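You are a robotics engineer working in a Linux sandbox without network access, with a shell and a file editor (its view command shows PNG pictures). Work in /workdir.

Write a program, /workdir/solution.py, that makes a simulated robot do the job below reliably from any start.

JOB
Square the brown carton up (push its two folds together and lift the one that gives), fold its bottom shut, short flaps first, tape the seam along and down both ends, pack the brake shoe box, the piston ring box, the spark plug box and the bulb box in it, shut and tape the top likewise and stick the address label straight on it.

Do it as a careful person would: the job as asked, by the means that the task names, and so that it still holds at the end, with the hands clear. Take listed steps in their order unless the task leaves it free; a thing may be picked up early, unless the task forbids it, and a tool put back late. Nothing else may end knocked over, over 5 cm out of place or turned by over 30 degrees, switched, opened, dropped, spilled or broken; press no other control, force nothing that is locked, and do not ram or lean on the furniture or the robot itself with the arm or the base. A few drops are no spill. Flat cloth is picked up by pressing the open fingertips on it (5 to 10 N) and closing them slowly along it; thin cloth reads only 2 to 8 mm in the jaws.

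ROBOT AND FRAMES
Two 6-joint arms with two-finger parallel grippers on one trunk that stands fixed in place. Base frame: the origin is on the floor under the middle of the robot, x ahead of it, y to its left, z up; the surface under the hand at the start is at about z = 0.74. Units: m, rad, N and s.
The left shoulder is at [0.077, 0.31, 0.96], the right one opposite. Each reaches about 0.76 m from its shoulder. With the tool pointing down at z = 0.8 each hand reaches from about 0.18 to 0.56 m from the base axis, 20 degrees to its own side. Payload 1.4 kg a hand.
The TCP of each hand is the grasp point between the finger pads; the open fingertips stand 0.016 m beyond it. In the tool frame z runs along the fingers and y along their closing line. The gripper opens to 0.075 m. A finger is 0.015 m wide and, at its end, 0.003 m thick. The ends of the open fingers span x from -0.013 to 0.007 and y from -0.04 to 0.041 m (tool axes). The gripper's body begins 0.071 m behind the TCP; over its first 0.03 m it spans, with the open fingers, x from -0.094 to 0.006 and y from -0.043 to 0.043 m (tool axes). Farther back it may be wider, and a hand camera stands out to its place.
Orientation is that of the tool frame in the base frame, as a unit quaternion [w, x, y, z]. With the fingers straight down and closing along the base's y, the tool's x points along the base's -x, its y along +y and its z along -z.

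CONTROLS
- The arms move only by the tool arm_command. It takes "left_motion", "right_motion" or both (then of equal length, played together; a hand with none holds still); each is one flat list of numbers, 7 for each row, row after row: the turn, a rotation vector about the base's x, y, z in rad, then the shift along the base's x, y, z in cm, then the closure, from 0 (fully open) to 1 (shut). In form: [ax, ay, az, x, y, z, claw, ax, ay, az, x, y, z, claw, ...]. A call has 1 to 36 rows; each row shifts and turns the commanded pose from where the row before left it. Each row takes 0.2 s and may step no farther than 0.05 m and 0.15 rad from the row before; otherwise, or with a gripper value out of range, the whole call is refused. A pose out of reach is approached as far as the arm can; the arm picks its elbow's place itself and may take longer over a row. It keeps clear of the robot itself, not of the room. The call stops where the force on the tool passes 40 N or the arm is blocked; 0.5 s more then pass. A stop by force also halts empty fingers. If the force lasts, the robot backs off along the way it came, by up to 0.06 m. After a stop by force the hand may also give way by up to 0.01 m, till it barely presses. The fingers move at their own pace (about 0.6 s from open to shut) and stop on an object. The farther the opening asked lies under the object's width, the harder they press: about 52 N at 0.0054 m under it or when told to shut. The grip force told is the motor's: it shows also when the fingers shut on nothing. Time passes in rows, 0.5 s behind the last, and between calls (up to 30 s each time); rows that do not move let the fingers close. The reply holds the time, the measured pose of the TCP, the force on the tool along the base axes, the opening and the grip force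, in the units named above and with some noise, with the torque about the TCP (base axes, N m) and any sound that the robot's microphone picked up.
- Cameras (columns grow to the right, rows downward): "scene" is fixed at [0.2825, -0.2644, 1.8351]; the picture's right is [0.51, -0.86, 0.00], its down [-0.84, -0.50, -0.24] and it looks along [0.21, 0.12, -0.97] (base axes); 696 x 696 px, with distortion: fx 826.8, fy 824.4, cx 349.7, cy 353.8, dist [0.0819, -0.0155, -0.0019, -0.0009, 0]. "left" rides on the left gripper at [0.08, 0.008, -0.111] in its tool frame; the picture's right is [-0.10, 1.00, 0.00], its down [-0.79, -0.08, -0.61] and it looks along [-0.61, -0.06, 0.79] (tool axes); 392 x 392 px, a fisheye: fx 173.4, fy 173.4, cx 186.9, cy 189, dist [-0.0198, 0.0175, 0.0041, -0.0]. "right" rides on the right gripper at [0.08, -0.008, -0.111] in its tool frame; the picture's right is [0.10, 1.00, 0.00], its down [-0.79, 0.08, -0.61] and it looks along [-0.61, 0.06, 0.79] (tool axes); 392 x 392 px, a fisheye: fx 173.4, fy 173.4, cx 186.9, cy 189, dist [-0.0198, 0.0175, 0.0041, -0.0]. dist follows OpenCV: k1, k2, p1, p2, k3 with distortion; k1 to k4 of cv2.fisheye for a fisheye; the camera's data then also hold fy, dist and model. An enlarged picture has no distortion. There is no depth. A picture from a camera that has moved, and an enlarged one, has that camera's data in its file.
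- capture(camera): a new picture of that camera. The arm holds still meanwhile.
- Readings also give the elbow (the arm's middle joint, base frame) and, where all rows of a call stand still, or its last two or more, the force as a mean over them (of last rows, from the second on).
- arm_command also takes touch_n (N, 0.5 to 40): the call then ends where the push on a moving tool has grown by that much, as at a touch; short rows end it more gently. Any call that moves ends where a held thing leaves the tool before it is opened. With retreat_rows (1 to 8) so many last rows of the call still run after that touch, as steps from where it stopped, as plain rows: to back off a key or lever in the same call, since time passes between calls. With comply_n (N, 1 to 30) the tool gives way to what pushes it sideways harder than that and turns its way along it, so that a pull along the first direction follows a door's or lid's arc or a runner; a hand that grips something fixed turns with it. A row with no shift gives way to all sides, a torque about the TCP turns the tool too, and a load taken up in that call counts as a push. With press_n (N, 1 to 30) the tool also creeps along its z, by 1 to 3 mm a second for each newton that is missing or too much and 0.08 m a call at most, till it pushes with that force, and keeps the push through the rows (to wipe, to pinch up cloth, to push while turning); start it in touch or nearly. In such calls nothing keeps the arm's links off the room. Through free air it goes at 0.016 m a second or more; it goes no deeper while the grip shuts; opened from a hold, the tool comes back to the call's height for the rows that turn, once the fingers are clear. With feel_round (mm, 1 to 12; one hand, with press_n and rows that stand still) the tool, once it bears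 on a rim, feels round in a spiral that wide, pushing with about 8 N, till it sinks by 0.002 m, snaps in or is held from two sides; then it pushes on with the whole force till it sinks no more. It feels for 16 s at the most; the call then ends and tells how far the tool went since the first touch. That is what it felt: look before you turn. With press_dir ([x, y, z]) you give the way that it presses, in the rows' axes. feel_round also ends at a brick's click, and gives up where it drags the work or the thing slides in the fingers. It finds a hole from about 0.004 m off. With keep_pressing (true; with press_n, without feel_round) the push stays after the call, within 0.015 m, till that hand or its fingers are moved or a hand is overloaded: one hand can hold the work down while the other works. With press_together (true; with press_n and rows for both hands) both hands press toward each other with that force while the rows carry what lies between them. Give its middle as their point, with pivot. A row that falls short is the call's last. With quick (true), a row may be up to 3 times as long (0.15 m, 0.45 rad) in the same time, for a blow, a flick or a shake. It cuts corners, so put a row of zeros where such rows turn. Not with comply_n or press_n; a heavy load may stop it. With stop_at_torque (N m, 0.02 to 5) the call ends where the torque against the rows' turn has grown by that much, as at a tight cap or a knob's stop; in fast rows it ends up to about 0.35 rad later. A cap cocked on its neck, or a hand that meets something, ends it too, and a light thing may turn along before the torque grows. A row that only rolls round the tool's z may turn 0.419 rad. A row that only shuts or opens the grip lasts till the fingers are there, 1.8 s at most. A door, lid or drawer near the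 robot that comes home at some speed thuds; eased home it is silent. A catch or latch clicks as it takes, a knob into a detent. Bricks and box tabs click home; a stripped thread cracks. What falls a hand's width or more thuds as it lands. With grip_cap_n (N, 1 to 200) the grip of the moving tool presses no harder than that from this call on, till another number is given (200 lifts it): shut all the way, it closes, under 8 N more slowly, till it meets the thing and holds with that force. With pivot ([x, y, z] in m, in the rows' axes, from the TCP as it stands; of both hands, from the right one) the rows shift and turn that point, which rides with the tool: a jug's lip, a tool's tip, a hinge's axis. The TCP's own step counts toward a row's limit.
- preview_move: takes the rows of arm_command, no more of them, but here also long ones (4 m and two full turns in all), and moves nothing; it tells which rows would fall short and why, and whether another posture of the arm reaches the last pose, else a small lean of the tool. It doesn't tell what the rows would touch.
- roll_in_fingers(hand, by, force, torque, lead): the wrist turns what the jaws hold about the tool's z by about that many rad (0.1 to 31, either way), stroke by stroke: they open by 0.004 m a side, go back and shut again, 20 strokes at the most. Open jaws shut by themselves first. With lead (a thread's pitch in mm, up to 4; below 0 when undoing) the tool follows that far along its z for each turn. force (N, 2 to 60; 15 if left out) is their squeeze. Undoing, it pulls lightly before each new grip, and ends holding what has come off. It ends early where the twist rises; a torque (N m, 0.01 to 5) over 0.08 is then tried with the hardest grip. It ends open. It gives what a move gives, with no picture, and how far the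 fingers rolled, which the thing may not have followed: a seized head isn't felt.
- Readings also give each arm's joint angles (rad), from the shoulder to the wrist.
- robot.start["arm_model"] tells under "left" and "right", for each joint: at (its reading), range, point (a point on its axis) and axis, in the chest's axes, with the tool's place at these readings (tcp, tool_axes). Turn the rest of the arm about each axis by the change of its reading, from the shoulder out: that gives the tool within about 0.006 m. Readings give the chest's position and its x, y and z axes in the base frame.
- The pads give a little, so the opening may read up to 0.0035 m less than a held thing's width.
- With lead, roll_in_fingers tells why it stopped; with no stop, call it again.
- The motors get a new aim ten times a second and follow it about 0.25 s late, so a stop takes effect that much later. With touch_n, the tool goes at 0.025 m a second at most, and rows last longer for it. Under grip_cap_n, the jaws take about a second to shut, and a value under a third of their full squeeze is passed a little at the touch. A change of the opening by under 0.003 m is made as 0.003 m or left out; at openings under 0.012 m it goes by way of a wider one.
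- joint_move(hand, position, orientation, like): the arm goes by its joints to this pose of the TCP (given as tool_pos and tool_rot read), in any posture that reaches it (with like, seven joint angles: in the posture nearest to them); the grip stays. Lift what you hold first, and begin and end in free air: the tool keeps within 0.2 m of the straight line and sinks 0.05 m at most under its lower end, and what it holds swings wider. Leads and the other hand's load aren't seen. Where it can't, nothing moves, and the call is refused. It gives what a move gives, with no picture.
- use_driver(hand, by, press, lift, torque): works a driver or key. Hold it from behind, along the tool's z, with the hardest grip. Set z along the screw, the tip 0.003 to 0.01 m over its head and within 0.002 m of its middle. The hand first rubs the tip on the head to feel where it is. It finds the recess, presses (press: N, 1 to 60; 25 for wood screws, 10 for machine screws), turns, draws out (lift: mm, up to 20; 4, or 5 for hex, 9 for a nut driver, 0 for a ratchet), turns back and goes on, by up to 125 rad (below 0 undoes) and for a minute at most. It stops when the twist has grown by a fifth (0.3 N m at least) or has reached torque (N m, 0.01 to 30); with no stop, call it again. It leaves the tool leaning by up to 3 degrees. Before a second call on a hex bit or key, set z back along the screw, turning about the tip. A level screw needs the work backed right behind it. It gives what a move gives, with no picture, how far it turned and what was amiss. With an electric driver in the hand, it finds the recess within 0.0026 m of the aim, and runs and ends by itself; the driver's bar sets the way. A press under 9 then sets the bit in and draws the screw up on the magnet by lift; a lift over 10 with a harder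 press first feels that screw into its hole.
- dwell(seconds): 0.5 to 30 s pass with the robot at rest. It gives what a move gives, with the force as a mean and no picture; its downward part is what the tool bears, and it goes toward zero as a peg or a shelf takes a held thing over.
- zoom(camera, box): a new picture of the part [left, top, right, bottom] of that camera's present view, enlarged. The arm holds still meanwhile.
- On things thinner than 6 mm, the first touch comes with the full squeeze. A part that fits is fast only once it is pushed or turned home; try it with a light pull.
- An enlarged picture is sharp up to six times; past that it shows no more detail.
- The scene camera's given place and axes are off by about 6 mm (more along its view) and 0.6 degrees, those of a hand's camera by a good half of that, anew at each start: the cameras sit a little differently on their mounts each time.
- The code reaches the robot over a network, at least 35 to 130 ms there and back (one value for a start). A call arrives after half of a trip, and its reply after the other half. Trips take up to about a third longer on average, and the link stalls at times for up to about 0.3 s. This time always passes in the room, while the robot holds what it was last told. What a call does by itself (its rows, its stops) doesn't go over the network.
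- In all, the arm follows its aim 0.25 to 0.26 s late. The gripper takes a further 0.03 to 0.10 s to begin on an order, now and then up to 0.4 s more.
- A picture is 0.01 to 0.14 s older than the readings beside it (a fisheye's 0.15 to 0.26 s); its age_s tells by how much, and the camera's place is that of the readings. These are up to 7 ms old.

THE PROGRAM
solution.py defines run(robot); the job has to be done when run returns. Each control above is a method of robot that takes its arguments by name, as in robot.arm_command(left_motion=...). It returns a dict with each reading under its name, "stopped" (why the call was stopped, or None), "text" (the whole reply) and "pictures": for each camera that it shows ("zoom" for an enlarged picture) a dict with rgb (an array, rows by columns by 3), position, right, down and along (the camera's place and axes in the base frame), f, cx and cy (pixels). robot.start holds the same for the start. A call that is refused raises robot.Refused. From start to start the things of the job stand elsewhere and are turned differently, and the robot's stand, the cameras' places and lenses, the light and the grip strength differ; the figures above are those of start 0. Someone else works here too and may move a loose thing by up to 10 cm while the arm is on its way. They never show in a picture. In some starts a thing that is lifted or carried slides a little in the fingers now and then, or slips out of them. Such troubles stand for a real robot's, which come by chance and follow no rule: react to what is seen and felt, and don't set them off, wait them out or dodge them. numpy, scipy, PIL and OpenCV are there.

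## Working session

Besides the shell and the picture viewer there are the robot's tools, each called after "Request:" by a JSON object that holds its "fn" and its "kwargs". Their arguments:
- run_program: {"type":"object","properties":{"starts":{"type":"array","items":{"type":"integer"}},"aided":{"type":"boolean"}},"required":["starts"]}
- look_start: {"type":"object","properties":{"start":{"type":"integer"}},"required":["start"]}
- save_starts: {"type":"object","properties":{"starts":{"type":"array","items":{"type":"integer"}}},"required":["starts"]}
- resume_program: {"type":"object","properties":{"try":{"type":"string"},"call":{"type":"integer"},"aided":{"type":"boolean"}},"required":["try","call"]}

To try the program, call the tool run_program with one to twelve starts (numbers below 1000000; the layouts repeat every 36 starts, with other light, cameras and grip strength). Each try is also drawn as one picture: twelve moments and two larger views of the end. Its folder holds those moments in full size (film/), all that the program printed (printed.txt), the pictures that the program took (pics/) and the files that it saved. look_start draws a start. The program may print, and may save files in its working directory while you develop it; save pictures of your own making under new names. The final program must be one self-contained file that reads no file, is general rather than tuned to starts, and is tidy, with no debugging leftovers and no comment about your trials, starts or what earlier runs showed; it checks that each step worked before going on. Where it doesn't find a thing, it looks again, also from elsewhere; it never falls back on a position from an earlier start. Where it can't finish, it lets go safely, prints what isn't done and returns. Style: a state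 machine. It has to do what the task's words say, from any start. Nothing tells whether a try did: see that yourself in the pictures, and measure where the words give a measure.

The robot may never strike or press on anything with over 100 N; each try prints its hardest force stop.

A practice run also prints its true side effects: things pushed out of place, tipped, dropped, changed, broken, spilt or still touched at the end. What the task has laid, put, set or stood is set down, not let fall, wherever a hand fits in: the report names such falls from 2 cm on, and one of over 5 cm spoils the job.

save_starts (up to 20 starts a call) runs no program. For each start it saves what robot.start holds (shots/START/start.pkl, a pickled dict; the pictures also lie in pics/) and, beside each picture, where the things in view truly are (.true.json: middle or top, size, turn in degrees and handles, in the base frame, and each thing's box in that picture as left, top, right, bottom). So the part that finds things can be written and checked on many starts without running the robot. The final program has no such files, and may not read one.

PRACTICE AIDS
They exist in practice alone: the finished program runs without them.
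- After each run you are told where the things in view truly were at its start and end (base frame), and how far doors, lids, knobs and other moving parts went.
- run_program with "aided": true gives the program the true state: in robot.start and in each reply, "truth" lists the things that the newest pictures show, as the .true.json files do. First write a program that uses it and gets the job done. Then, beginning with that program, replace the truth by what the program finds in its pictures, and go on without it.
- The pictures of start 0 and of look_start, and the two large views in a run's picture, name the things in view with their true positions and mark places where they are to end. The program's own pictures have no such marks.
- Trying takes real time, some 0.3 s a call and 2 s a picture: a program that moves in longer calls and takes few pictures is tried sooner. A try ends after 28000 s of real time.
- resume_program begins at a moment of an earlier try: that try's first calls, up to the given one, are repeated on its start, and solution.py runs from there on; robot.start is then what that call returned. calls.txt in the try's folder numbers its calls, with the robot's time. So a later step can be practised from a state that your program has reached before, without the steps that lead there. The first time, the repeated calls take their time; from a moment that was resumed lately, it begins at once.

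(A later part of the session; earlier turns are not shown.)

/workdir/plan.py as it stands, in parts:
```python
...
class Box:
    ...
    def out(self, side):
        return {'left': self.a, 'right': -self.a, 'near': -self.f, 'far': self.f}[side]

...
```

Request:
{"fn": "run_program", "kwargs": {"starts": [0,2,6,9,11,14,17,18,21,23,26,33], "aided": true}}

```text
start 0: the program ran to its end; ended at 682 s after 299 calls; force stops 0; side effects: none; picture: runs/103_start0/film.png
truly, at the start (base frame, m): brown carton middle [0.449, -0.187, 0.742], turned -71.0 degrees; brake shoe box middle [0.416, 0.172, 0.758], turned -19.0 degrees; brown carton inside top [0.406, -0.201, 0.828], turned -71.0 degrees; piston ring box middle [0.566, 0.178, 0.75], turned 164.0 degrees; spark plug box middle [0.46, 0.056, 0.752], turned 153.0 degrees; bulb box middle [0.629, 0.004, 0.759], turned 117.0 degrees; address label middle [0.664, 0.182, 0.815], turned -104.0 degrees; brown carton left bottom flap middle [0.352, -0.183, 0.749], turned to 0.0 degrees (shut 90.0, open 0.0); brown carton front bottom flap middle [0.36, -0.217, 0.742], turned to 0.0 degrees (shut 90.0, open 0.0); brown carton left wall middle [0.437, -0.153, 0.749], turned to 2.0 degrees (shut 90.0, open 0.0); brown carton left top flap middle [0.522, -0.124, 0.749], turned to 0.0 degrees (shut 90.0, open 0.0); brown carton front top flap middle [0.537, -0.156, 0.742], turned to 0.0 degrees (shut 90.0, open 0.0); brown carton back bottom flap middle [0.415, -0.378, 0.752], turned to 0.0 degrees (shut 90.0, open 0.0); brown carton back wall middle [0.504, -0.347, 0.752], turned to 178.0 degrees (shut 90.0, open 0.0); brown carton back top flap middle [0.593, -0.317, 0.752], turned to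 0.0 degrees (shut 90.0, open 0.0)
truly, at the end (base frame, m): brown carton middle [0.364, -0.044, 0.876], turned -145.0 degrees; brake shoe box middle [0.416, 0.172, 0.758], turned -19.0 degrees; brown carton inside top [0.413, -0.115, 0.921], turned -145.0 degrees; piston ring box middle [0.566, 0.178, 0.75], turned 164.0 degrees; spark plug box middle [0.416, 0.35, 0.752], turned -172.0 degrees; bulb box middle [0.424, 0.278, 0.759], turned 175.0 degrees; address label middle [0.664, 0.182, 0.815], turned -104.0 degrees; red tape gun middle [0.408, -0.485, 0.769], turned 42.0 degrees; brown carton right wall middle [0.312, -0.185, 0.876], turned to 89.5 degrees (shut 90.0, open 0.0); brown carton right bottom flap middle [0.348, -0.16, 0.923], turned to 90.0 degrees (shut 90.0, open 0.0); brown carton right top flap middle [0.312, -0.184, 0.787], turned to -0.0 degrees (shut 90.0, open 0.0); brown carton back bottom flap middle [0.437, -0.152, 0.927], turned to 90.2 degrees (shut 90.0, open 0.0); brown carton back wall middle [0.461, -0.187, 0.876], turned to 90.5 degrees (shut 90.0, open 0.0)
truly, parts that move: brown carton left bottom flap turns from 90 (shut) to 0 (open) degrees: 0 at the start, 0 to 123.7 on the way, 90 at the end; brown carton front bottom flap turns from 90 (shut) to 0 (open) degrees: 0 at the start, 0 to 90.3 on the way, 90.2 at the end; brown carton left wall turns from 90 (shut) to 0 (open) degrees: 2 at the start, 2 to 135 on the way, 89.5 at the end; brown carton left top flap turns from 90 (shut) to 0 (open) degrees: 0 at the start, 0 to 4.2 on the way, 1 at the end; brown carton front top flap turns from 90 (shut) to 0 (open) degrees: 0 at the start, -2.6 to 12.2 on the way, 0 at the end; brown carton back bottom flap turns from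 90 (shut) to 0 (open) degrees: 0 at the start, -8.2 to 90.3 on the way, 90.2 at the end; brown carton back wall turns from 90 (shut) to 0 (open) degrees: 178 at the start, 45 to 178 on the way, 90.5 at the end; brown carton back top flap turns from 90 (shut) to 0 (open) degrees: 0 at the start, -0.7 to 2.3 on the way, 0.7 at the end

start 2: the program ran to its end; ended at 1135 s after 533 calls; force stops 4, the hardest at 41 N; side effects: piston ring box was let fall 3 cm into its place; spark plug box was let fall 3 cm into its place; picture: runs/103_start2/film.png
truly, at the start (base frame, m): brown carton middle [0.513, -0.162, 0.742], turned -115.0 degrees; brake shoe box middle [0.436, 0.23, 0.758], turned -3.0 degrees; brown carton inside top [0.473, -0.143, 0.828], turned -115.0 degrees; piston ring box middle [0.657, 0.128, 0.75], turned 112.0 degrees; spark plug box middle [0.628, 0.046, 0.752], turned -7.0 degrees; bulb box middle [0.495, 0.115, 0.759], turned 103.0 degrees; address label middle [0.571, 0.319, 0.815], turned -55.0 degrees; brown carton front bottom flap middle [0.429, -0.122, 0.742], turned to 0.0 degrees (shut 90.0, open 0.0); brown carton left bottom flap middle [0.447, -0.092, 0.749], turned to 0.0 degrees (shut 90.0, open 0.0); brown carton back bottom flap middle [0.356, -0.275, 0.752], turned to 0.0 degrees (shut 90.0, open 0.0); brown carton right bottom flap middle [0.344, -0.308, 0.745], turned to -0.0 degrees (shut 90.0, open 0.0); brown carton left wall middle [0.528, -0.13, 0.749], turned to 2.0 degrees (shut 90.0, open 0.0); brown carton back wall middle [0.44, -0.315, 0.752], turned to 178.0 degrees (shut 90.0, open 0.0); brown carton front top flap middle [0.598, -0.202, 0.742], turned to 0.0 degrees (shut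 90.0, open 0.0); brown carton left top flap middle [0.61, -0.169, 0.749], turned to 0.0 degrees (shut 90.0, open 0.0); brown carton back top flap middle [0.525, -0.356, 0.752], turned to 0.0 degrees (shut 90.0, open 0.0)
truly, at the end (base frame, m): brown carton middle [0.429, -0.08, 0.792], turned 118.0 degrees; brake shoe box middle [0.485, -0.075, 0.765], turned -58.0 degrees; brown carton inside top [0.506, -0.04, 0.748], turned 118.0 degrees; piston ring box middle [0.538, -0.038, 0.756], turned 27.0 degrees; spark plug box middle [0.492, -0.086, 0.795], turned -62.0 degrees; bulb box middle [0.528, -0.019, 0.783], turned 121.0 degrees; address label middle [0.571, 0.319, 0.815], turned -55.0 degrees; red tape gun middle [0.406, -0.473, 0.769], turned 42.0 degrees
truly, parts that move: brown carton front bottom flap turns from 90 (shut) to 0 (open) degrees: 0 at the start, -4.3 to 90.3 on the way, 90 at the end; brown carton left bottom flap turns from 90 (shut) to 0 (open) degrees: 0 at the start, 0 to 127.4 on the way, 89.7 at the end; brown carton back bottom flap turns from 90 (shut) to 0 (open) degrees: 0 at the start, -7.1 to 90.3 on the way, 90 at the end; brown carton right bottom flap turns from 90 (shut) to 0 (open) degrees: -0 at the start, -0 to 120.9 on the way, 89.7 at the end; brown carton left wall turns from 90 (shut) to 0 (open) degrees: 2 at the start, 2 to 135 on the way, 88.4 at the end; brown carton back wall turns from 90 (shut) to 0 (open) degrees: 178 at the start, 45 to 178 on the way, 91.6 at the end; brown carton front top flap turns from 90 (shut) to 0 (open) degrees: 0 at the start, -2.8 to 17.4 on the way, 4.9 at the end; brown carton left top flap turns from 90 (shut) to 0 (open) degrees: 0 at the start, 0 to 2.2 on the way,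 1.5 at the end

start 6: the program ran to its end; ended at 307 s after 169 calls; force stops 0; side effects: none; picture: runs/103_start6/film.png
truly, at the start (base frame, m): brown carton middle [0.384, -0.311, 0.742], turned -72.0 degrees; brake shoe box middle [0.353, -0.092, 0.758], turned -44.0 degrees; brown carton inside top [0.341, -0.324, 0.828], turned -72.0 degrees; piston ring box middle [0.501, -0.019, 0.75], turned 92.0 degrees; spark plug box middle [0.431, 0.093, 0.752], turned 150.0 degrees; bulb box middle [0.594, -0.031, 0.759], turned 157.0 degrees; address label middle [0.574, 0.128, 0.815], turned -75.0 degrees; brown carton left bottom flap middle [0.287, -0.305, 0.749], turned to 0.0 degrees (shut 90.0, open 0.0); brown carton left wall middle [0.373, -0.277, 0.749], turned to 2.0 degrees (shut 90.0, open 0.0); brown carton front bottom flap middle [0.295, -0.34, 0.742], turned to 0.0 degrees (shut 90.0, open 0.0); brown carton left top flap middle [0.458, -0.249, 0.749], turned to 0.0 degrees (shut 90.0, open 0.0); brown carton front top flap middle [0.473, -0.281, 0.742], turned to 0.0 degrees (shut 90.0, open 0.0); brown carton back bottom flap middle [0.347, -0.501, 0.752], turned to 0.0 degrees (shut 90.0, open 0.0); brown carton back wall middle [0.437, -0.472, 0.752], turned to 178.0 degrees (shut 90.0, open 0.0); brown carton back top flap middle [0.526, -0.443, 0.752], turned to 0.0 degrees (shut 90.0, open 0.0); label feeder middle [0.599, 0.135, 0.777], turned -75.0 degrees
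truly, at the end (base frame, m): brown carton middle [0.384, -0.311, 0.742], turned -72.0 degrees; brake shoe box middle [0.366, 0.148, 0.758], turned -25.0 degrees; brown carton inside top [0.341, -0.324, 0.828], turned -72.0 degrees; piston ring box middle [0.485, 0.223, 0.75], turned 81.0 degrees; spark plug box middle [0.386, 0.249, 0.752], turned 172.0 degrees; bulb box middle [0.365, -0.246, 0.768], turned 120.0 degrees; address label middle [0.574, 0.128, 0.815], turned -75.0 degrees; brown carton back bottom flap middle [0.347, -0.501, 0.752], turned to 0.0 degrees (shut 90.0, open 0.0); brown carton front bottom flap middle [0.295, -0.34, 0.742], turned to 0.0 degrees (shut 90.0, open 0.0); brown carton left bottom flap middle [0.287, -0.305, 0.749], turned to 0.0 degrees (shut 90.0, open 0.0); brown carton back wall middle [0.437, -0.472, 0.752], turned to 178.0 degrees (shut 90.0, open 0.0); brown carton left wall middle [0.373, -0.277, 0.749], turned to 2.0 degrees (shut 90.0, open 0.0); brown carton back top flap middle [0.526, -0.443, 0.752], turned to 0.0 degrees (shut 90.0, open 0.0); brown carton front top flap middle [0.473, -0.281, 0.742], turned to 0.0 degrees (shut 90.0, open 0.0); brown carton left top flap middle [0.458, -0.249, 0.749], turned to 0.0 degrees (shut 90.0, open 0.0); red tape gun middle [0.486, -0.71, 0.769], turned 5.0 degrees
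truly, parts that move: brown carton left bottom flap turns from 90 (shut) to 0 (open) degrees: 0 at the start, 0 to 0 on the way, 0 at the end; brown carton left wall turns from 90 (shut) to 0 (open) degrees: 2 at the start, 2 to 2 on the way, 2 at the end; brown carton front bottom flap turns from 90 (shut) to 0 (open) degrees: 0 at the start, 0 to 0 on the way, 0 at the end; brown carton left top flap turns from 90 (shut) to 0 (open) degrees: 0 at the start, 0 to 0 on the way, 0 at the end; brown carton front top flap turns from 90 (shut) to 0 (open) degrees: 0 at the start, 0 to 0 on the way, 0 at the end; brown carton back bottom flap turns from 90 (shut) to 0 (open) degrees: 0 at the start, 0 to 0 on the way, 0 at the end; brown carton back wall turns from 90 (shut) to 0 (open) degrees: 178 at the start, 178 to 178 on the way, 178 at the end; brown carton back top flap turns from 90 (shut) to 0 (open) degrees: 0 at the start, 0 to 0 on the way, 0 at the end

start 9: the program ran to its end; ended at 439 s after 211 calls; force stops 0; side effects: none; picture: runs/103_start9/film.png
truly, at the start (base frame, m): brown carton middle [0.401, -0.091, 0.742], turned -82.0 degrees; brake shoe box middle [0.304, 0.188, 0.758], turned 19.0 degrees; brown carton inside top [0.357, -0.097, 0.828], turned -82.0 degrees; piston ring box middle [0.451, 0.114, 0.75], turned 153.0 degrees; spark plug box middle [0.601, 0.076, 0.752], turned 138.0 degrees; bulb box middle [0.353, 0.315, 0.759], turned 66.0 degrees; address label middle [0.587, 0.205, 0.815], turned -85.0 degrees; brown carton left bottom flap middle [0.307, -0.069, 0.749], turned to 0.0 degrees (shut 90.0, open 0.0); brown carton front bottom flap middle [0.308, -0.104, 0.742], turned to 0.0 degrees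 (shut 90.0, open 0.0); brown carton left wall middle [0.396, -0.056, 0.749], turned to 2.0 degrees (shut 90.0, open 0.0); brown carton back bottom flap middle [0.333, -0.273, 0.752], turned to 0.0 degrees (shut 90.0, open 0.0); brown carton back wall middle [0.425, -0.259, 0.752], turned to 178.0 degrees (shut 90.0, open 0.0); brown carton left top flap middle [0.485, -0.043, 0.749], turned to 0.0 degrees (shut 90.0, open 0.0); brown carton front top flap middle [0.494, -0.077, 0.742], turned to 0.0 degrees (shut 90.0, open 0.0); brown carton back top flap middle [0.518, -0.245, 0.752], turned to 0.0 degrees (shut 90.0, open 0.0)
truly, at the end (base frame, m): brown carton middle [0.412, -0.092, 0.742], turned -77.0 degrees; brake shoe box middle [0.304, 0.188, 0.758], turned 19.0 degrees; brown carton inside top [0.369, -0.103, 0.828], turned -77.0 degrees; piston ring box middle [0.464, 0.38, 0.75], turned -168.0 degrees; spark plug box middle [0.462, 0.278, 0.752], turned 178.0 degrees; bulb box middle [0.353, 0.315, 0.759], turned 66.0 degrees; address label middle [0.587, 0.205, 0.815], turned -85.0 degrees; brown carton right bottom flap middle [0.373, -0.313, 0.745], turned to 0.1 degrees (shut 90.0, open 0.0); brown carton back bottom flap middle [0.361, -0.279, 0.751], turned to 0.2 degrees (shut 90.0, open 0.0); red tape gun middle [0.501, -0.529, 0.769], turned -16.0 degrees; brown carton back wall middle [0.452, -0.258, 0.752], turned to 178.0 degrees (shut 90.0, open 0.0)
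truly, parts that move: brown carton left bottom flap turns from 90 (shut) to 0 (open) degrees: 0 at the start, -0.1 to 0.1 on the way, -0 at the end; brown carton front bottom flap turns from 90 (shut) to 0 (open) degrees: 0 at the start, 0 to 0.4 on the way, 0.4 at the end; brown carton left wall turns from 90 (shut) to 0 (open) degrees: 2 at the start, 2 to 2 on the way, 2 at the end; brown carton back bottom flap turns from 90 (shut) to 0 (open) degrees: 0 at the start, 0 to 0.2 on the way, 0.2 at the end; brown carton back wall turns from 90 (shut) to 0 (open) degrees: 178 at the start, 178 to 178 on the way, 178 at the end; brown carton left top flap turns from 90 (shut) to 0 (open) degrees: 0 at the start, 0 to 0 on the way, 0 at the end; brown carton front top flap turns from 90 (shut) to 0 (open) degrees: 0 at the start, 0 to 0.2 on the way, 0.2 at the end; brown carton back top flap turns from 90 (shut) to 0 (open) degrees: 0 at the start, 0 to 0 on the way, 0 at the end

start 11: the program ran to its end; ended at 1095 s after 636 calls; force stops 0; side effects: spares gun is still touched; picture: runs/103_start11/film.png
truly, at the start (base frame, m): brown carton middle [0.4, -0.171, 0.742], turned -82.0 degrees; brake shoe box middle [0.468, 0.074, 0.758], turned 110.0 degrees; brown carton inside top [0.356, -0.177, 0.828], turned -82.0 degrees; piston ring box middle [0.33, 0.227, 0.75], turned 51.0 degrees; spark plug box middle [0.465, 0.208, 0.752], turned -60.0 degrees; bulb box middle [0.625, 0.037, 0.759], turned -157.0 degrees; address label middle [0.63, 0.155, 0.815], turned -57.0 degrees; brown carton front bottom flap middle [0.307, -0.184, 0.742], turned to 0.0 degrees (shut 90.0, open 0.0); brown carton left bottom flap middle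 [0.306, -0.149, 0.749], turned to 0.0 degrees (shut 90.0, open 0.0); brown carton left wall middle [0.395, -0.136, 0.749], turned to 2.0 degrees (shut 90.0, open 0.0); brown carton back bottom flap middle [0.331, -0.352, 0.752], turned to 0.0 degrees (shut 90.0, open 0.0); brown carton back wall middle [0.424, -0.339, 0.752], turned to 178.0 degrees (shut 90.0, open 0.0); brown carton left top flap middle [0.484, -0.124, 0.749], turned to 0.0 degrees (shut 90.0, open 0.0); brown carton front top flap middle [0.493, -0.158, 0.742], turned to 0.0 degrees (shut 90.0, open 0.0); brown carton back top flap middle [0.517, -0.326, 0.752], turned to 0.0 degrees (shut 90.0, open 0.0); leaflet middle [0.733, -0.264, 0.873], turned -105.0 degrees
truly, at the end (base frame, m): brown carton middle [0.212, 0.164, 0.871], turned -73.0 degrees; brake shoe box middle [0.444, 0.332, 0.758], turned -174.0 degrees; brown carton inside top [0.293, 0.189, 0.919], turned -73.0 degrees; piston ring box middle [0.298, 0.35, 0.75], turned 18.0 degrees; spark plug box middle [0.465, 0.208, 0.752], turned -60.0 degrees; bulb box middle [0.421, 0.181, 0.759], turned 115.0 degrees; address label middle [0.63, 0.155, 0.815], turned -57.0 degrees; red tape gun middle [0.128, -0.302, 1.046], turned 27.0 degrees; brown carton left wall middle [0.259, 0.307, 0.873], turned to 90.7 degrees (shut 90.0, open 0.0); brown carton left bottom flap middle [0.27, 0.266, 0.923], turned to 85.3 degrees (shut 90.0, open 0.0)
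truly, parts that move: brown carton front bottom flap turns from 90 (shut) to 0 (open) degrees: 0 at the start, 0 to 90.3 on the way, 38.9 at the end; brown carton left bottom flap turns from 90 (shut) to 0 (open) degrees: 0 at the start, 0 to 127.9 on the way, 85.3 at the end; brown carton left wall turns from 90 (shut) to 0 (open) degrees: 2 at the start, 2 to 135 on the way, 90.7 at the end; brown carton back bottom flap turns from 90 (shut) to 0 (open) degrees: 0 at the start, -8.2 to 22.6 on the way, 4.9 at the end; brown carton back wall turns from 90 (shut) to 0 (open) degrees: 178 at the start, 45 to 178 on the way, 89.3 at the end; brown carton left top flap turns from 90 (shut) to 0 (open) degrees: 0 at the start, 0 to 2.3 on the way, 1.3 at the end; brown carton front top flap turns from 90 (shut) to 0 (open) degrees: 0 at the start, -1 to 17.5 on the way, 5.4 at the end; brown carton back top flap turns from 90 (shut) to 0 (open) degrees: 0 at the start, -8.9 to 2.4 on the way, 0.9 at the end

start 14: the program ran to its end; ended at 991 s after 501 calls; force stops 0; side effects: spares carton is still touched; picture: runs/103_start14/film.png
truly, at the start (base frame, m): brown carton middle [0.516, -0.13, 0.742], turned -74.0 degrees; brake shoe box middle [0.434, 0.148, 0.758], turned 128.0 degrees; brown carton inside top [0.473, -0.142, 0.828], turned -74.0 degrees; piston ring box middle [0.563, 0.116, 0.75], turned 140.0 degrees; spark plug box middle [0.432, 0.37, 0.752], turned -11.0 degrees; bulb box middle [0.541, 0.246, 0.759], turned 78.0 degrees; address label middle [0.646, 0.337, 0.815], turned -121.0 degrees; brown carton left bottom flap middle [0.42, -0.121, 0.749], turned to 0.0 degrees (shut 90.0, open 0.0); brown carton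 front bottom flap middle [0.426, -0.156, 0.742], turned to 0.0 degrees (shut 90.0, open 0.0); brown carton left wall middle [0.506, -0.096, 0.749], turned to 2.0 degrees (shut 90.0, open 0.0); brown carton back bottom flap middle [0.474, -0.319, 0.752], turned to 0.0 degrees (shut 90.0, open 0.0); brown carton left top flap middle [0.593, -0.071, 0.749], turned to 0.0 degrees (shut 90.0, open 0.0); brown carton front top flap middle [0.606, -0.103, 0.742], turned to 0.0 degrees (shut 90.0, open 0.0); brown carton back wall middle [0.564, -0.293, 0.752], turned to 178.0 degrees (shut 90.0, open 0.0)
truly, at the end (base frame, m): brown carton middle [0.18, -0.226, 0.821], turned -90.0 degrees; brake shoe box middle [0.424, 0.281, 0.758], turned 177.0 degrees; brown carton inside top [0.236, -0.226, 0.901], turned -90.0 degrees; piston ring box middle [0.41, 0.163, 0.75], turned -120.0 degrees; spark plug box middle [0.432, 0.37, 0.752], turned -11.0 degrees; bulb box middle [0.541, 0.246, 0.759], turned 78.0 degrees; address label middle [0.646, 0.337, 0.815], turned -121.0 degrees; brown carton right wall middle [0.257, -0.351, 0.862], turned to 87.8 degrees (shut 90.0, open 0.0); brown carton right bottom flap middle [0.234, -0.308, 0.908], turned to 84.3 degrees (shut 90.0, open 0.0); brown carton back bottom flap middle [0.289, -0.232, 0.985], turned to 1.3 degrees (shut 90.0, open 0.0); brown carton right top flap middle [0.299, -0.35, 0.782], turned to 0.9 degrees (shut 90.0, open 0.0); brown carton front bottom flap middle [0.167, -0.226, 0.908], turned to 41.8 degrees (shut 90.0, open 0.0); brown carton back wall middle [0.334, -0.232, 0.903], turned to 92.2 degrees (shut 90.0, open 0.0); red tape gun middle [0.421, -0.488, 0.769], turned 45.0 degrees; brown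 carton left bottom flap middle [0.233, -0.15, 0.903], turned to 88.7 degrees (shut 90.0, open 0.0); brown carton back top flap middle [0.377, -0.232, 0.82], turned to 0.1 degrees (shut 90.0, open 0.0)
truly, parts that move: brown carton left bottom flap turns from 90 (shut) to 0 (open) degrees: 0 at the start, 0 to 126.1 on the way, 88.7 at the end; brown carton front bottom flap turns from 90 (shut) to 0 (open) degrees: 0 at the start, 0 to 90.3 on the way, 41.8 at the end; brown carton left wall turns from 90 (shut) to 0 (open) degrees: 2 at the start, 2 to 135 on the way, 87.9 at the end; brown carton back bottom flap turns from 90 (shut) to 0 (open) degrees: 0 at the start, -8.1 to 14 on the way, 1.3 at the end; brown carton left top flap turns from 90 (shut) to 0 (open) degrees: 0 at the start, -0.7 to 3.4 on the way, 0.7 at the end; brown carton front top flap turns from 90 (shut) to 0 (open) degrees: 0 at the start, -2.4 to 17.7 on the way, 6.6 at the end; brown carton back wall turns from 90 (shut) to 0 (open) degrees: 178 at the start, 45 to 178 on the way, 92.2 at the end; brown carton back top flap turns from 90 (shut) to 0 (open) degrees: 0 at the start, -7.4 to 3.3 on the way, 0.1 at the end

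start 17: the program ran to its end; ended at 723 s after 344 calls; force stops 3, the hardest at 40 N; side effects: none; picture: runs/103_start17/film.png
truly, at the start (base frame, m): brown carton middle [0.391, -0.129, 0.742], turned -80.0 degrees; brake shoe box middle [0.305, 0.06, 0.758], turned -170.0 degrees; brown carton inside top [0.347, -0.136, 0.828], turned -80.0 degrees; piston ring box middle [0.327, 0.247, 0.75], turned 83.0 degrees; spark plug box middle [0.573, 0.08, 0.752], turned -93.0 degrees; bulb box middle [0.417, 0.2, 0.759], turned 119.0 degrees; address label middle [0.531, 0.276, 0.815], turned -105.0 degrees; brown carton front bottom flap middle [0.299, -0.144, 0.742], turned to 0.0 degrees (shut 90.0, open 0.0); brown carton left bottom flap middle [0.297, -0.109, 0.749], turned to 0.0 degrees (shut 90.0, open 0.0); brown carton left wall middle [0.385, -0.094, 0.749], turned to 2.0 degrees (shut 90.0, open 0.0); brown carton back bottom flap middle [0.327, -0.312, 0.752], turned to 0.0 degrees (shut 90.0, open 0.0); brown carton back wall middle [0.42, -0.296, 0.752], turned to 178.0 degrees (shut 90.0, open 0.0); brown carton front top flap middle [0.484, -0.113, 0.742], turned to 0.0 degrees (shut 90.0, open 0.0); brown carton left top flap middle [0.474, -0.079, 0.749], turned to 0.0 degrees (shut 90.0, open 0.0); brown carton back top flap middle [0.512, -0.28, 0.752], turned to 0.0 degrees (shut 90.0, open 0.0); label feeder middle [0.556, 0.269, 0.777], turned -105.0 degrees
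truly, at the end (base frame, m): brown carton middle [0.408, -0.03, 0.876], turned -154.0 degrees; brake shoe box middle [0.4, 0.35, 0.758], turned -169.0 degrees; brown carton inside top [0.446, -0.108, 0.921], turned -154.0 degrees; piston ring box middle [0.327, 0.247, 0.75], turned 83.0 degrees; spark plug box middle [0.328, 0.151, 0.752], turned -32.0 degrees; bulb box middle [0.417, 0.2, 0.759], turned 119.0 degrees; address label middle [0.531, 0.276, 0.815], turned -105.0 degrees; red tape gun middle [0.419, -0.487, 0.769], turned 41.0 degrees; brown carton right wall middle [0.339, -0.16, 0.876], turned to 92.0 degrees (shut 90.0, open 0.0); brown carton right bottom flap middle [0.377, -0.14, 0.923], turned to 89.9 degrees (shut 90.0, open 0.0); brown carton right top flap middle [0.339, -0.16, 0.787], turned to -0.0 degrees (shut 90.0, open 0.0); brown carton back wall middle [0.489, -0.184, 0.876], turned to 88.0 degrees (shut 90.0, open 0.0); brown carton back bottom flap middle [0.47, -0.145, 0.927], turned to 90.2 degrees (shut 90.0, open 0.0)
truly, parts that move: brown carton front bottom flap turns from 90 (shut) to 0 (open) degrees: 0 at the start, 0 to 90.3 on the way, 88.7 at the end; brown carton left bottom flap turns from 90 (shut) to 0 (open) degrees: 0 at the start, 0 to 126.6 on the way, 89.9 at the end; brown carton left wall turns from 90 (shut) to 0 (open) degrees: 2 at the start, 2 to 135 on the way, 92 at the end; brown carton back bottom flap turns from 90 (shut) to 0 (open) degrees: 0 at the start, -8.6 to 90.3 on the way, 90.2 at the end; brown carton back wall turns from 90 (shut) to 0 (open) degrees: 178 at the start, 45 to 178 on the way, 88 at the end; brown carton front top flap turns from 90 (shut) to 0 (open) degrees: 0 at the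 start, -2.3 to 12.9 on the way, 1.2 at the end; brown carton left top flap turns from 90 (shut) to 0 (open) degrees: 0 at the start, 0 to 3 on the way, 1 at the end; brown carton back top flap turns from 90 (shut) to 0 (open) degrees: 0 at the start, -2.8 to 12.4 on the way, 1 at the end

start 18: the program ran to its end; ended at 884 s after 431 calls; force stops 0; side effects: none; picture: runs/103_start18/film.png
truly, at the start (base frame, m): brown carton middle [0.433, -0.183, 0.742], turned -69.0 degrees; brake shoe box middle [0.408, 0.177, 0.758], turned 136.0 degrees; brown carton inside top [0.391, -0.199, 0.828], turned -69.0 degrees; piston ring box middle [0.588, 0.184, 0.75], turned -102.0 degrees; spark plug box middle [0.461, 0.059, 0.752], turned 9.0 degrees; bulb box middle [0.67, -0.002, 0.759], turned -41.0 degrees; address label middle [0.718, 0.178, 0.815], turned -90.0 degrees; brown carton left bottom flap middle [0.337, -0.182, 0.749], turned to 0.0 degrees (shut 90.0, open 0.0); brown carton front bottom flap middle [0.345, -0.216, 0.742], turned to 0.0 degrees (shut 90.0, open 0.0); brown carton left wall middle [0.421, -0.15, 0.749], turned to 2.0 degrees (shut 90.0, open 0.0); brown carton back bottom flap middle [0.406, -0.375, 0.752], turned to 0.0 degrees (shut 90.0, open 0.0); brown carton left top flap middle [0.505, -0.119, 0.749], turned to 0.0 degrees (shut 90.0, open 0.0); brown carton front top flap middle [0.521, -0.15, 0.742], turned to 0.0 degrees (shut 90.0, open 0.0); brown carton back wall middle [0.493, -0.342, 0.752], turned to 178.0 degrees (shut 90.0, open 0.0); brown carton back top flap middle [0.581, -0.309, 0.752], turned to 0.0 degrees (shut 90.0, open 0.0)
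truly, at the end (base frame, m): brown carton middle [0.377, -0.407, 0.876], turned 13.0 degrees; brake shoe box middle [0.408, 0.177, 0.758], turned 136.0 degrees; brown carton inside top [0.357, -0.323, 0.921], turned 13.0 degrees; piston ring box middle [0.588, 0.184, 0.75], turned -102.0 degrees; spark plug box middle [0.422, 0.293, 0.752], turned 0.0 degrees; bulb box middle [0.549, 0.295, 0.759], turned -20.0 degrees; address label middle [0.718, 0.178, 0.815], turned -90.0 degrees; brown carton left bottom flap middle [0.281, -0.34, 0.925], turned to 87.7 degrees (shut 90.0, open 0.0); brown carton left wall middle [0.239, -0.349, 0.876], turned to 89.6 degrees (shut 90.0, open 0.0); brown carton front bottom flap middle [0.369, -0.374, 0.954], turned to 51.7 degrees (shut 90.0, open 0.0); brown carton back bottom flap middle [0.346, -0.268, 0.958], turned to 45.0 degrees (shut 90.0, open 0.0); brown carton left top flap middle [0.24, -0.349, 0.786], turned to 0.9 degrees (shut 90.0, open 0.0); brown carton front top flap middle [0.376, -0.404, 0.783], turned to 4.4 degrees (shut 90.0, open 0.0); brown carton right bottom flap middle [0.435, -0.305, 0.925], turned to 87.2 degrees (shut 90.0, open 0.0); brown carton back wall middle [0.339, -0.238, 0.876], turned to 90.4 degrees (shut 90.0, open 0.0); red tape gun middle [0.412, -0.501, 0.769], turned 43.0 degrees
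truly, parts that move: brown carton left bottom flap turns from 90 (shut) to 0 (open) degrees: 0 at the start, 0 to 125.6 on the way, 87.7 at the end; brown carton front bottom flap turns from 90 (shut) to 0 (open) degrees: 0 at the start, 0 to 90.3 on the way, 51.7 at the end; brown carton left wall turns from 90 (shut) to 0 (open) degrees: 2 at the start, 2 to 135 on the way, 89.6 at the end; brown carton back bottom flap turns from 90 (shut) to 0 (open) degrees: 0 at the start, -8.3 to 78.5 on the way, 45 at the end; brown carton left top flap turns from 90 (shut) to 0 (open) degrees: 0 at the start, 0 to 4.2 on the way, 0.9 at the end; brown carton front top flap turns from 90 (shut) to 0 (open) degrees: 0 at the start, -2.9 to 17.3 on the way, 4.4 at the end; brown carton back wall turns from 90 (shut) to 0 (open) degrees: 178 at the start, 45 to 178 on the way, 90.4 at the end; brown carton back top flap turns from 90 (shut) to 0 (open) degrees: 0 at the start, -4 to 4.2 on the way, -0 at the end

start 21: the program ran to its end; ended at 482 s after 224 calls; force stops 0; side effects: none; picture: runs/103_start21/film.png
truly, at the start (base frame, m): brown carton middle [0.337, -0.182, 0.742], turned -70.0 degrees; brake shoe box middle [0.314, 0.203, 0.758], turned -117.0 degrees; brown carton inside top [0.295, -0.197, 0.828], turned -70.0 degrees; piston ring box middle [0.443, 0.1, 0.75], turned -21.0 degrees; spark plug box middle [0.372, 0.023, 0.752], turned 7.0 degrees; bulb box middle [0.563, 0.0, 0.759], turned -54.0 degrees; address label middle [0.663, 0.111, 0.815], turned -93.0 degrees; brown carton left wall middle [0.325, -0.149, 0.749], turned to 2.0 degrees (shut 90.0, open 0.0); brown carton left bottom flap middle [0.241, -0.18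, 0.749], turned to 0.0 degrees (shut 90.0, open 0.0); brown carton front bottom flap middle [0.249, -0.214, 0.742], turned to 0.0 degrees (shut 90.0, open 0.0); brown carton left top flap middle [0.41, -0.118, 0.749], turned to 0.0 degrees (shut 90.0, open 0.0); brown carton front top flap middle [0.425, -0.15, 0.742], turned to 0.0 degrees (shut 90.0, open 0.0); brown carton back wall middle [0.396, -0.341, 0.752], turned to 178.0 degrees (shut 90.0, open 0.0); brown carton back bottom flap middle [0.307, -0.374, 0.752], turned to 0.0 degrees (shut 90.0, open 0.0); brown carton back top flap middle [0.484, -0.309, 0.752], turned to 0.0 degrees (shut 90.0, open 0.0); brown carton right wall middle [0.408, -0.375, 0.745], turned to 2.0 degrees (shut 90.0, open 0.0)
truly, at the end (base frame, m): brake shoe box middle [0.314, 0.203, 0.758], turned -117.0 degrees; brown carton inside top [0.276, -0.138, 0.828], turned -71.0 degrees; piston ring box middle [0.443, 0.241, 0.75], turned 80.0 degrees; spark plug box middle [0.443, 0.345, 0.752], turned 7.0 degrees; bulb box middle [0.407, 0.143, 0.759], turned -25.0 degrees; address label middle [0.663, 0.111, 0.815], turned -93.0 degrees
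truly, parts that move: brown carton left wall turns from 90 (shut) to 0 (open) degrees: 2 at the start, 2 to 2 on the way, 2 at the end; brown carton left bottom flap turns from 90 (shut) to 0 (open) degrees: 0 at the start, 0 to 0 on the way, 0 at the end; brown carton front bottom flap turns from 90 (shut) to 0 (open) degrees: 0 at the start, 0 to 0.3 on the way, 0.2 at the end; brown carton left top flap turns from 90 (shut) to 0 (open) degrees: 0 at the start, 0 to 0.1 on the way, 0.1 at the end; brown carton front top flap turns from 90 (shut) to 0 (open) degrees: 0 at the start, -0.1 to 0.1 on the way, 0.1 at the end; brown carton back wall turns from 90 (shut) to 0 (open) degrees: 178 at the start, 178 to 178 on the way, 178 at the end; brown carton back bottom flap turns from 90 (shut) to 0 (open) degrees: 0 at the start, 0 to 0.1 on the way, 0.1 at the end; brown carton back top flap turns from 90 (shut) to 0 (open) degrees: 0 at the start, 0 to 0.2 on the way, 0.2 at the end

start 23: the program ran to its end; ended at 867 s after 386 calls; force stops 0; side effects: none; picture: runs/103_start23/film.png
truly, at the start (base frame, m): brown carton middle [0.35, -0.265, 0.742], turned -90.0 degrees; brake shoe box middle [0.235, -0.073, 0.758], turned 51.0 degrees; brown carton inside top [0.305, -0.265, 0.828], turned -90.0 degrees; piston ring box middle [0.408, 0.034, 0.75], turned 75.0 degrees; spark plug box middle [0.547, -0.082, 0.752], turned 130.0 degrees; bulb box middle [0.284, 0.115, 0.759], turned 99.0 degrees; address label middle [0.535, 0.05, 0.815], turned -90.0 degrees; brown carton front bottom flap middle [0.256, -0.265, 0.742], turned to 0.0 degrees (shut 90.0, open 0.0); brown carton left bottom flap middle [0.26, -0.23, 0.749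], turned to 0.0 degrees (shut 90.0, open 0.0); brown carton back bottom flap middle [0.256, -0.435, 0.752], turned to 0.0 degrees (shut 90.0, open 0.0); brown carton back wall middle [0.35, -0.435, 0.752], turned to 178.0 degrees (shut 90.0, open 0.0); brown carton left wall middle [0.35, -0.23, 0.749], turned to 2.0 degrees (shut 90.0, open 0.0); brown carton front top flap middle [0.444, -0.265, 0.742], turned to 0.0 degrees (shut 90.0, open 0.0); brown carton left top flap middle [0.44, -0.23, 0.749], turned to 0.0 degrees (shut 90.0, open 0.0); brown carton back top flap middle [0.444, -0.435, 0.752], turned to 0.0 degrees (shut 90.0, open 0.0); red tape gun middle [0.384, -0.696, 0.769], turned 10.0 degrees
truly, at the end (base frame, m): brown carton middle [0.292, -0.051, 0.742], turned -90.0 degrees; brake shoe box middle [0.368, 0.155, 0.758], turned -26.0 degrees; piston ring box middle [0.54, 0.232, 0.75], turned 171.0 degrees; spark plug box middle [0.49, 0.177, 0.752], turned -174.0 degrees; bulb box middle [0.417, 0.229, 0.759], turned 168.0 degrees; address label middle [0.544, 0.144, 0.815], turned -140.0 degrees; brown carton right wall middle [0.291, -0.22, 0.813], turned to 55.6 degrees (shut 90.0, open 0.0); brown carton back bottom flap middle [0.198, -0.146, 0.89], turned to -5.9 degrees (shut 90.0, open 0.0); brown carton back wall middle [0.291, -0.146, 0.886], turned to 124.4 degrees (shut 90.0, open 0.0); brown carton right top flap middle [0.381, -0.222, 0.812], turned to -1.5 degrees (shut 90.0, open 0.0); red tape gun middle [0.384, -0.696, 0.769], turned 10.0 degrees; brown carton back top flap middle [0.385, -0.147, 0.883], turned to 4.4 degrees (shut 90.0, open 0.0)
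truly, parts that move: brown carton front bottom flap turns from 90 (shut) to 0 (open) degrees: 0 at the start, -8.2 to 4.2 on the way, 1 at the end; brown carton left bottom flap turns from 90 (shut) to 0 (open) degrees: 0 at the start, -0.7 to 0 on the way, -0.7 at the end; brown carton back bottom flap turns from 90 (shut) to 0 (open) degrees: 0 at the start, -17.2 to 0.1 on the way, -5.9 at the end; brown carton back wall turns from 90 (shut) to 0 (open) degrees: 178 at the start, 45 to 178 on the way, 124.4 at the end; brown carton left wall turns from 90 (shut) to 0 (open) degrees: 2 at the start, 2 to 135 on the way, 55.6 at the end; brown carton front top flap turns from 90 (shut) to 0 (open) degrees: 0 at the start, 0 to 6.8 on the way, 0.8 at the end; brown carton left top flap turns from 90 (shut) to 0 (open) degrees: 0 at the start, -0.6 to 2.7 on the way, -0.2 at the end; brown carton back top flap turns from 90 (shut) to 0 (open) degrees: 0 at the start, -0.3 to 15.5 on the way, 4.4 at the end

start 26: the program ran to its end; ended at 896 s after 437 calls; force stops 0; side effects: none; picture: runs/103_start26/film.png
truly, at the start (base frame, m): brown carton middle [0.379, -0.264, 0.742], turned -62.0 degrees; brake shoe box middle [0.471, -0.072, 0.758], turned -16.0 degrees; brown carton inside top [0.339, -0.285, 0.828], turned -62.0 degrees; piston ring box middle [0.335, -0.025, 0.75], turned -80.0 degrees; spark plug box middle [0.357, 0.136, 0.752], turned -67.0 degrees; bulb box middle [0.448, 0.063, 0.759], turned 33.0 degrees; address label middle [0.672, -0.018, 0.815], turned -82.0 degrees; brown carton left bottom flap middle [0.283, -0.275, 0.749], turned to 0.0 degrees (shut 90.0, open 0.0); brown carton left wall middle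 [0.362, -0.233, 0.749], turned to 2.0 degrees (shut 90.0, open 0.0); brown carton front bottom flap middle [0.295, -0.308, 0.742], turned to 0.0 degrees (shut 90.0, open 0.0); brown carton left top flap middle [0.442, -0.192, 0.749], turned to 0.0 degrees (shut 90.0, open 0.0); brown carton front top flap middle [0.462, -0.221, 0.742], turned to 0.0 degrees (shut 90.0, open 0.0); brown carton back wall middle [0.457, -0.415, 0.752], turned to 178.0 degrees (shut 90.0, open 0.0); brown carton back bottom flap middle [0.374, -0.458, 0.752], turned to 0.0 degrees (shut 90.0, open 0.0); brown carton back top flap middle [0.54, -0.372, 0.752], turned to 0.0 degrees (shut 90.0, open 0.0)
truly, at the end (base frame, m): brown carton middle [0.272, -0.188, 0.876], turned -90.0 degrees; brake shoe box middle [0.534, 0.158, 0.758], turned -16.0 degrees; brown carton inside top [0.359, -0.188, 0.921], turned -90.0 degrees; piston ring box middle [0.393, 0.153, 0.75], turned -24.0 degrees; spark plug box middle [0.448, 0.254, 0.752], turned -6.0 degrees; bulb box middle [0.29, 0.23, 0.759], turned -16.0 degrees; address label middle [0.672, -0.018, 0.815], turned -82.0 degrees; brown carton right wall middle [0.358, -0.31, 0.876], turned to 89.9 degrees (shut 90.0, open 0.0); brown carton right bottom flap middle [0.358, -0.267, 0.925], turned to 87.4 degrees (shut 90.0, open 0.0); brown carton front bottom flap middle [0.306, -0.188, 0.954], turned to 51.2 degrees (shut 90.0, open 0.0); brown carton right top flap middle [0.358, -0.31, 0.787], turned to -0.0 degrees (shut 90.0, open 0.0); red tape gun middle [0.415, -0.51, 0.769], turned 44.0 degrees; brown carton back bottom flap middle [0.412, -0.189, 0.954], turned to 51.6 degrees (shut 90.0, open 0.0); brown carton front top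 flap middle [0.273, -0.188, 0.783], turned to 0.7 degrees (shut 90.0, open 0.0); brown carton back wall middle [0.446, -0.189, 0.876], turned to 90.1 degrees (shut 90.0, open 0.0); brown carton left bottom flap middle [0.36, -0.11, 0.925], turned to 87.4 degrees (shut 90.0, open 0.0)
truly, parts that move: brown carton left bottom flap turns from 90 (shut) to 0 (open) degrees: 0 at the start, 0 to 122.4 on the way, 87.4 at the end; brown carton left wall turns from 90 (shut) to 0 (open) degrees: 2 at the start, 2 to 135 on the way, 89.8 at the end; brown carton front bottom flap turns from 90 (shut) to 0 (open) degrees: 0 at the start, 0 to 90.3 on the way, 51.2 at the end; brown carton left top flap turns from 90 (shut) to 0 (open) degrees: 0 at the start, 0 to 3.9 on the way, 0.8 at the end; brown carton front top flap turns from 90 (shut) to 0 (open) degrees: 0 at the start, -2.2 to 7.8 on the way, 0.7 at the end; brown carton back wall turns from 90 (shut) to 0 (open) degrees: 178 at the start, 45 to 178 on the way, 90.1 at the end; brown carton back bottom flap turns from 90 (shut) to 0 (open) degrees: 0 at the start, -8.7 to 90.3 on the way, 51.6 at the end; brown carton back top flap turns from 90 (shut) to 0 (open) degrees: 0 at the start, -0.8 to 2.2 on the way, 0.7 at the end

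start 33: the program ran to its end; ended at 1611 s after 750 calls; force stops 0; side effects: none; picture: runs/103_start33/film.png
truly, at the start (base frame, m): brown carton middle [0.441, -0.274, 0.742], turned -87.0 degrees; brake shoe box middle [0.285, 0.03, 0.758], turned -151.0 degrees; brown carton inside top [0.396, -0.276, 0.828], turned -87.0 degrees; piston ring box middle [0.425, 0.071, 0.75], turned -151.0 degrees; spark plug box middle [0.356, -0.09, 0.752], turned 120.0 degrees; bulb box middle [0.567, -0.071, 0.759], turned -130.0 degrees; address label middle [0.546, 0.078, 0.815], turned -98.0 degrees; brown carton left bottom flap middle [0.349, -0.243, 0.749], turned to 0.0 degrees (shut 90.0, open 0.0); brown carton front bottom flap middle [0.347, -0.278, 0.742], turned to 0.0 degrees (shut 90.0, open 0.0); brown carton left wall middle [0.439, -0.239, 0.749], turned to 2.0 degrees (shut 90.0, open 0.0); brown carton back bottom flap middle [0.354, -0.448, 0.752], turned to 0.0 degrees (shut 90.0, open 0.0); brown carton back wall middle [0.448, -0.443, 0.752], turned to 178.0 degrees (shut 90.0, open 0.0); brown carton left top flap middle [0.529, -0.235, 0.749], turned to 0.0 degrees (shut 90.0, open 0.0); brown carton front top flap middle [0.534, -0.27, 0.742], turned to 0.0 degrees (shut 90.0, open 0.0); brown carton back top flap middle [0.542, -0.439, 0.752], turned to 0.0 degrees (shut 90.0, open 0.0); label feeder middle [0.572, 0.074, 0.777], turned -98.0 degrees
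truly, at the end (base frame, m): brown carton middle [0.449, -0.063, 0.792], turned -68.0 degrees; bulb box middle [0.337, -0.108, 0.782], turned -68.0 degrees; address label middle [0.333, -0.118, 0.845], turned -159.0 degrees; red tape gun middle [0.454, -0.649, 0.769], turned 31.0 degrees; brown carton right top flap middle [0.397, -0.17, 0.839], turned to 89.8 degrees (shut 90.0, open 0.0); brown carton right wall middle [0.414, -0.21, 0.792], turned to 88.7 degrees (shut 90.0, open 0.0); brown carton back top flap middle [0.329, -0.115, 0.843], turned to 90.1 degrees (shut 90.0, open 0.0); brown carton back wall middle [0.289, -0.131, 0.792], turned to 91.3 degrees (shut 90.0, open 0.0)
truly, parts that move: brown carton left bottom flap turns from 90 (shut) to 0 (open) degrees: 0 at the start, 0 to 128.3 on the way, 89.7 at the end; brown carton front bottom flap turns from 90 (shut) to 0 (open) degrees: 0 at the start, 0 to 90.3 on the way, 90 at the end; brown carton left wall turns from 90 (shut) to 0 (open) degrees: 2 at the start, 2 to 135 on the way, 88.7 at the end; brown carton back bottom flap turns from 90 (shut) to 0 (open) degrees: 0 at the start, -8 to 90.3 on the way, 90 at the end; brown carton back wall turns from 90 (shut) to 0 (open) degrees: 178 at the start, 45 to 178 on the way, 91.3 at the end; brown carton left top flap turns from 90 (shut) to 0 (open) degrees: 0 at the start, 0 to 103.6 on the way, 89.8 at the end; brown carton front top flap turns from 90 (shut) to 0 (open) degrees: 0 at the start, -1.5 to 90.3 on the way, 90.1 at the end; brown carton back top flap turns from 90 (shut) to 0 (open) degrees: 0 at the start, -7.2 to 90.3 on the way, 90.1 at the end
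```

```bash
cd /workdir; cat > tr.sh <<'E'
#!/bin/bash
# setbacks of each start of a run, with the call before
for d in runs/$1_start*; do echo "-- ${d#*start} $(grep '^==' $d/out.txt | tail -1 | cut -c4-)"; awk -v W=${2:-60} '/^ *#[0-9]+/{n=$1} /^==/{n=$3} /^[a-z_]+: |Error|Not done: the label/{m=substr($0,1,W); if(m==p){c++} else {if(p)printf "%s%s; ",p,(c?" x"c+1:""); printf "%s ",n; p=m;c=0}} END{if(p)printf "%s%s\n",p,(c?" x"c+1:"")}' $d/out.txt | sed 's/the //g'; done
E
chmod +x tr.sh; ./tr.sh 103
```

```text
-- 0 turn #299 t682 r19
#250 turn: right hand does not get to its aim x5
-- 11 end #609 t1095
#109 square: carton does not open; #217 tape: tape does not take x3; #543 tape: a move was cut short: stopped in row 3 (right hand): t; #557 tape: there is no free way for right hand x4
-- 14 tape #501 t991 r28
#108 square: carton does not open; #233 tape: tape does not take x2; #443 tape: carton does not stay in its place x3
-- 17 turn #344 t723 r21
#85 clear: a move was cut short: stopped in row 4 (left hand): t x2; #138 square: carton does not open; #309 turn: corners of carton are out of reach x5
-- 18 tape #431 t884 r26
#100 square: carton does not open x3; #292 tape: tape does not take; #366 tape: carton does not stay in its place x2; #395 tape: left hand does not get to its aim; #417 tape: there is no free way for right hand
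-- 2 short_flaps #533 t1135 r32
#107 clear: a move was cut short: stopped in row 4 (left hand): t; #445 pack: left hand does not get to its aim; #462 short_flaps: a move was cut short: stopped in row 4 (left ha x2; #494 short_flaps: a move was cut short: stopped in row 3 (left ha x2; #526 short_flaps: a move was cut short: stopped in row 3 (right h
-- 21 square #224 t482 r13
#117 square: carton does not open; #148 square: a move was cut short: stopped in row 7 (left hand): ; #159 square: carton does not open x3
-- 23 square #383 t867 r24
#159 square: carton does not open x3; #258 stand: left hand does not get to its aim; #289 square: carton does not stay in its place; #299 square: a move was cut short: stopped in row 19 (right hand); #318 square: right hand does not get to its aim; #347 square: carton does not stay in its place x2
-- 26 tape #437 t896 r25
#141 square: carton does not open; #265 tape: a move was cut short: stopped in row 3 (right hand): t; #285 tape: carton does not stay in its place; #385 tape: tape does not take; #411 tape: carton does not stay in its place x2
-- 33 end #750 t1611
#706 label: label is still on its feeder
-- 6 clear #169 t306 r10
#61 clear: bulb box is out of reach x5
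-- 9 square #211 t439 r12
#100 square: carton does not open x5
```

```bash
cd /workdir && seg(){ sed -n "/^== $2/,\$p" runs/103_start$1/out.txt | head -$3 | cut -c1-${4:-130} | sed 's/q0\.[0-9] [01]\.[0-9] //'; }; for s in 11 14 18 26; do echo "-- $s"; seg $s long_flaps 9; done
```

```text
-- 11
== long_flaps #183 t414 r12
 #186 B[383 -94] y16 70/72/2/-2 e[-6 -5] -0 C [389 -89 876] y17 p0 lb=77 rb=72
== tape #206 t471 r14
 #211 gun [ 507 -627] e[-3 -9] 1
 #217 B[ 362 -102] y18 90/90/90/90 e[-6 -5] -0 C [367 -97 874] y18 p1 bb=10 bt=-4 fb=52 ft=17? lb=88 rb=86
  rips 0 early 0.001 roller [-164   11   -1] lean -61 side -1 2
  rips 0 early -0.000 roller [-162   27   -2] lean -61 side -1 2
  rips 0 early -0.001 roller [-159   -1   -2] lean -62 side -1 1
  rips 0 early 0.000 roller [-164   43   -2] lean -61 side -1 2
-- 14
== long_flaps #182 t420 r12
 #185 B[ 401 -106] y16 70/78/2/2 e[-13   1] -0 C [ 414 -107  876] y17 p0 lb=75 rb=72
== tape #205 t478 r13
 #210 gun [ 571 -523] e[-5 -2] 0
 #227 gun [ 402 -481] e[-12  -2] 0
 #233 B[ 375 -112] y20 90/90/90/90 e[-14   3] 0 C [ 389 -116  874] y20 p1 bb=5 bt=-6 fb=53 ft=17? lb=90 rb=87
  rips 0 early 0.003 roller [-172   18    1] lean -60 side -3 2
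  rips 0 early 0.002 roller [-173   31    2] lean -60 side -3 2
  rips 0 early 0.001 roller [-167    6   -1] lean -60 side -3 1
-- 18
== long_flaps #220 t477 r14
 #223 B[406 -91] y16 81/72/9/4 e[ 6 10] -0 C [ 400 -101  876] y16 p0 lb=75 rb=72
== tape #243 t533 r15
 #248 gun [ 620 -630] e[7 6] -1
 #265 gun [ 409 -487] e[7 5] 0
 #271 B[408 -90] y21 90/90/90/90 e[7 9] 0 C [ 401 -100  876] y21 p0 bb=78 bt=3 fb=79 ft=5? lb=89 rb=89
  rips 3 early 0.002 roller [-172   16   -4] lean -60 side -1 2
  #292 heard: snap
  rips 0 early 0.015 roller [-35  11  63] lean -40 side -1 2
-- 26
== long_flaps #215 t459 r12
 #218 B[ 381 -109] y16 70/74/0/-2 e[-4 -2] 0 C [ 386 -106  876] y15 p0 lb=73 rb=72
== tape #238 t516 r14
 #243 gun [ 437 -750] e[ 4 -4] 1
 #260 gun [ 395 -486] e[-6 -5] 1
  #265 stopped in row 3 (right hand): the held thing left the tool; [-0.  2.  4.] [0. 0. 0.]
tape: a move was cut short: stopped in row 3 (right hand): the held thing left the tool; the commanded pose is now the measured on
  #266 stopped in row 1 (right hand): the held thing left the tool; [-0.  1.  3.] [ 0. -2.  0.]
 #273 B[ 382 -109] y17 90/90/90/90 e[-5 -2] 1 C [ 387 -107  876] y17 p0 bb=53? fb=53 lb=88? rb=88
```

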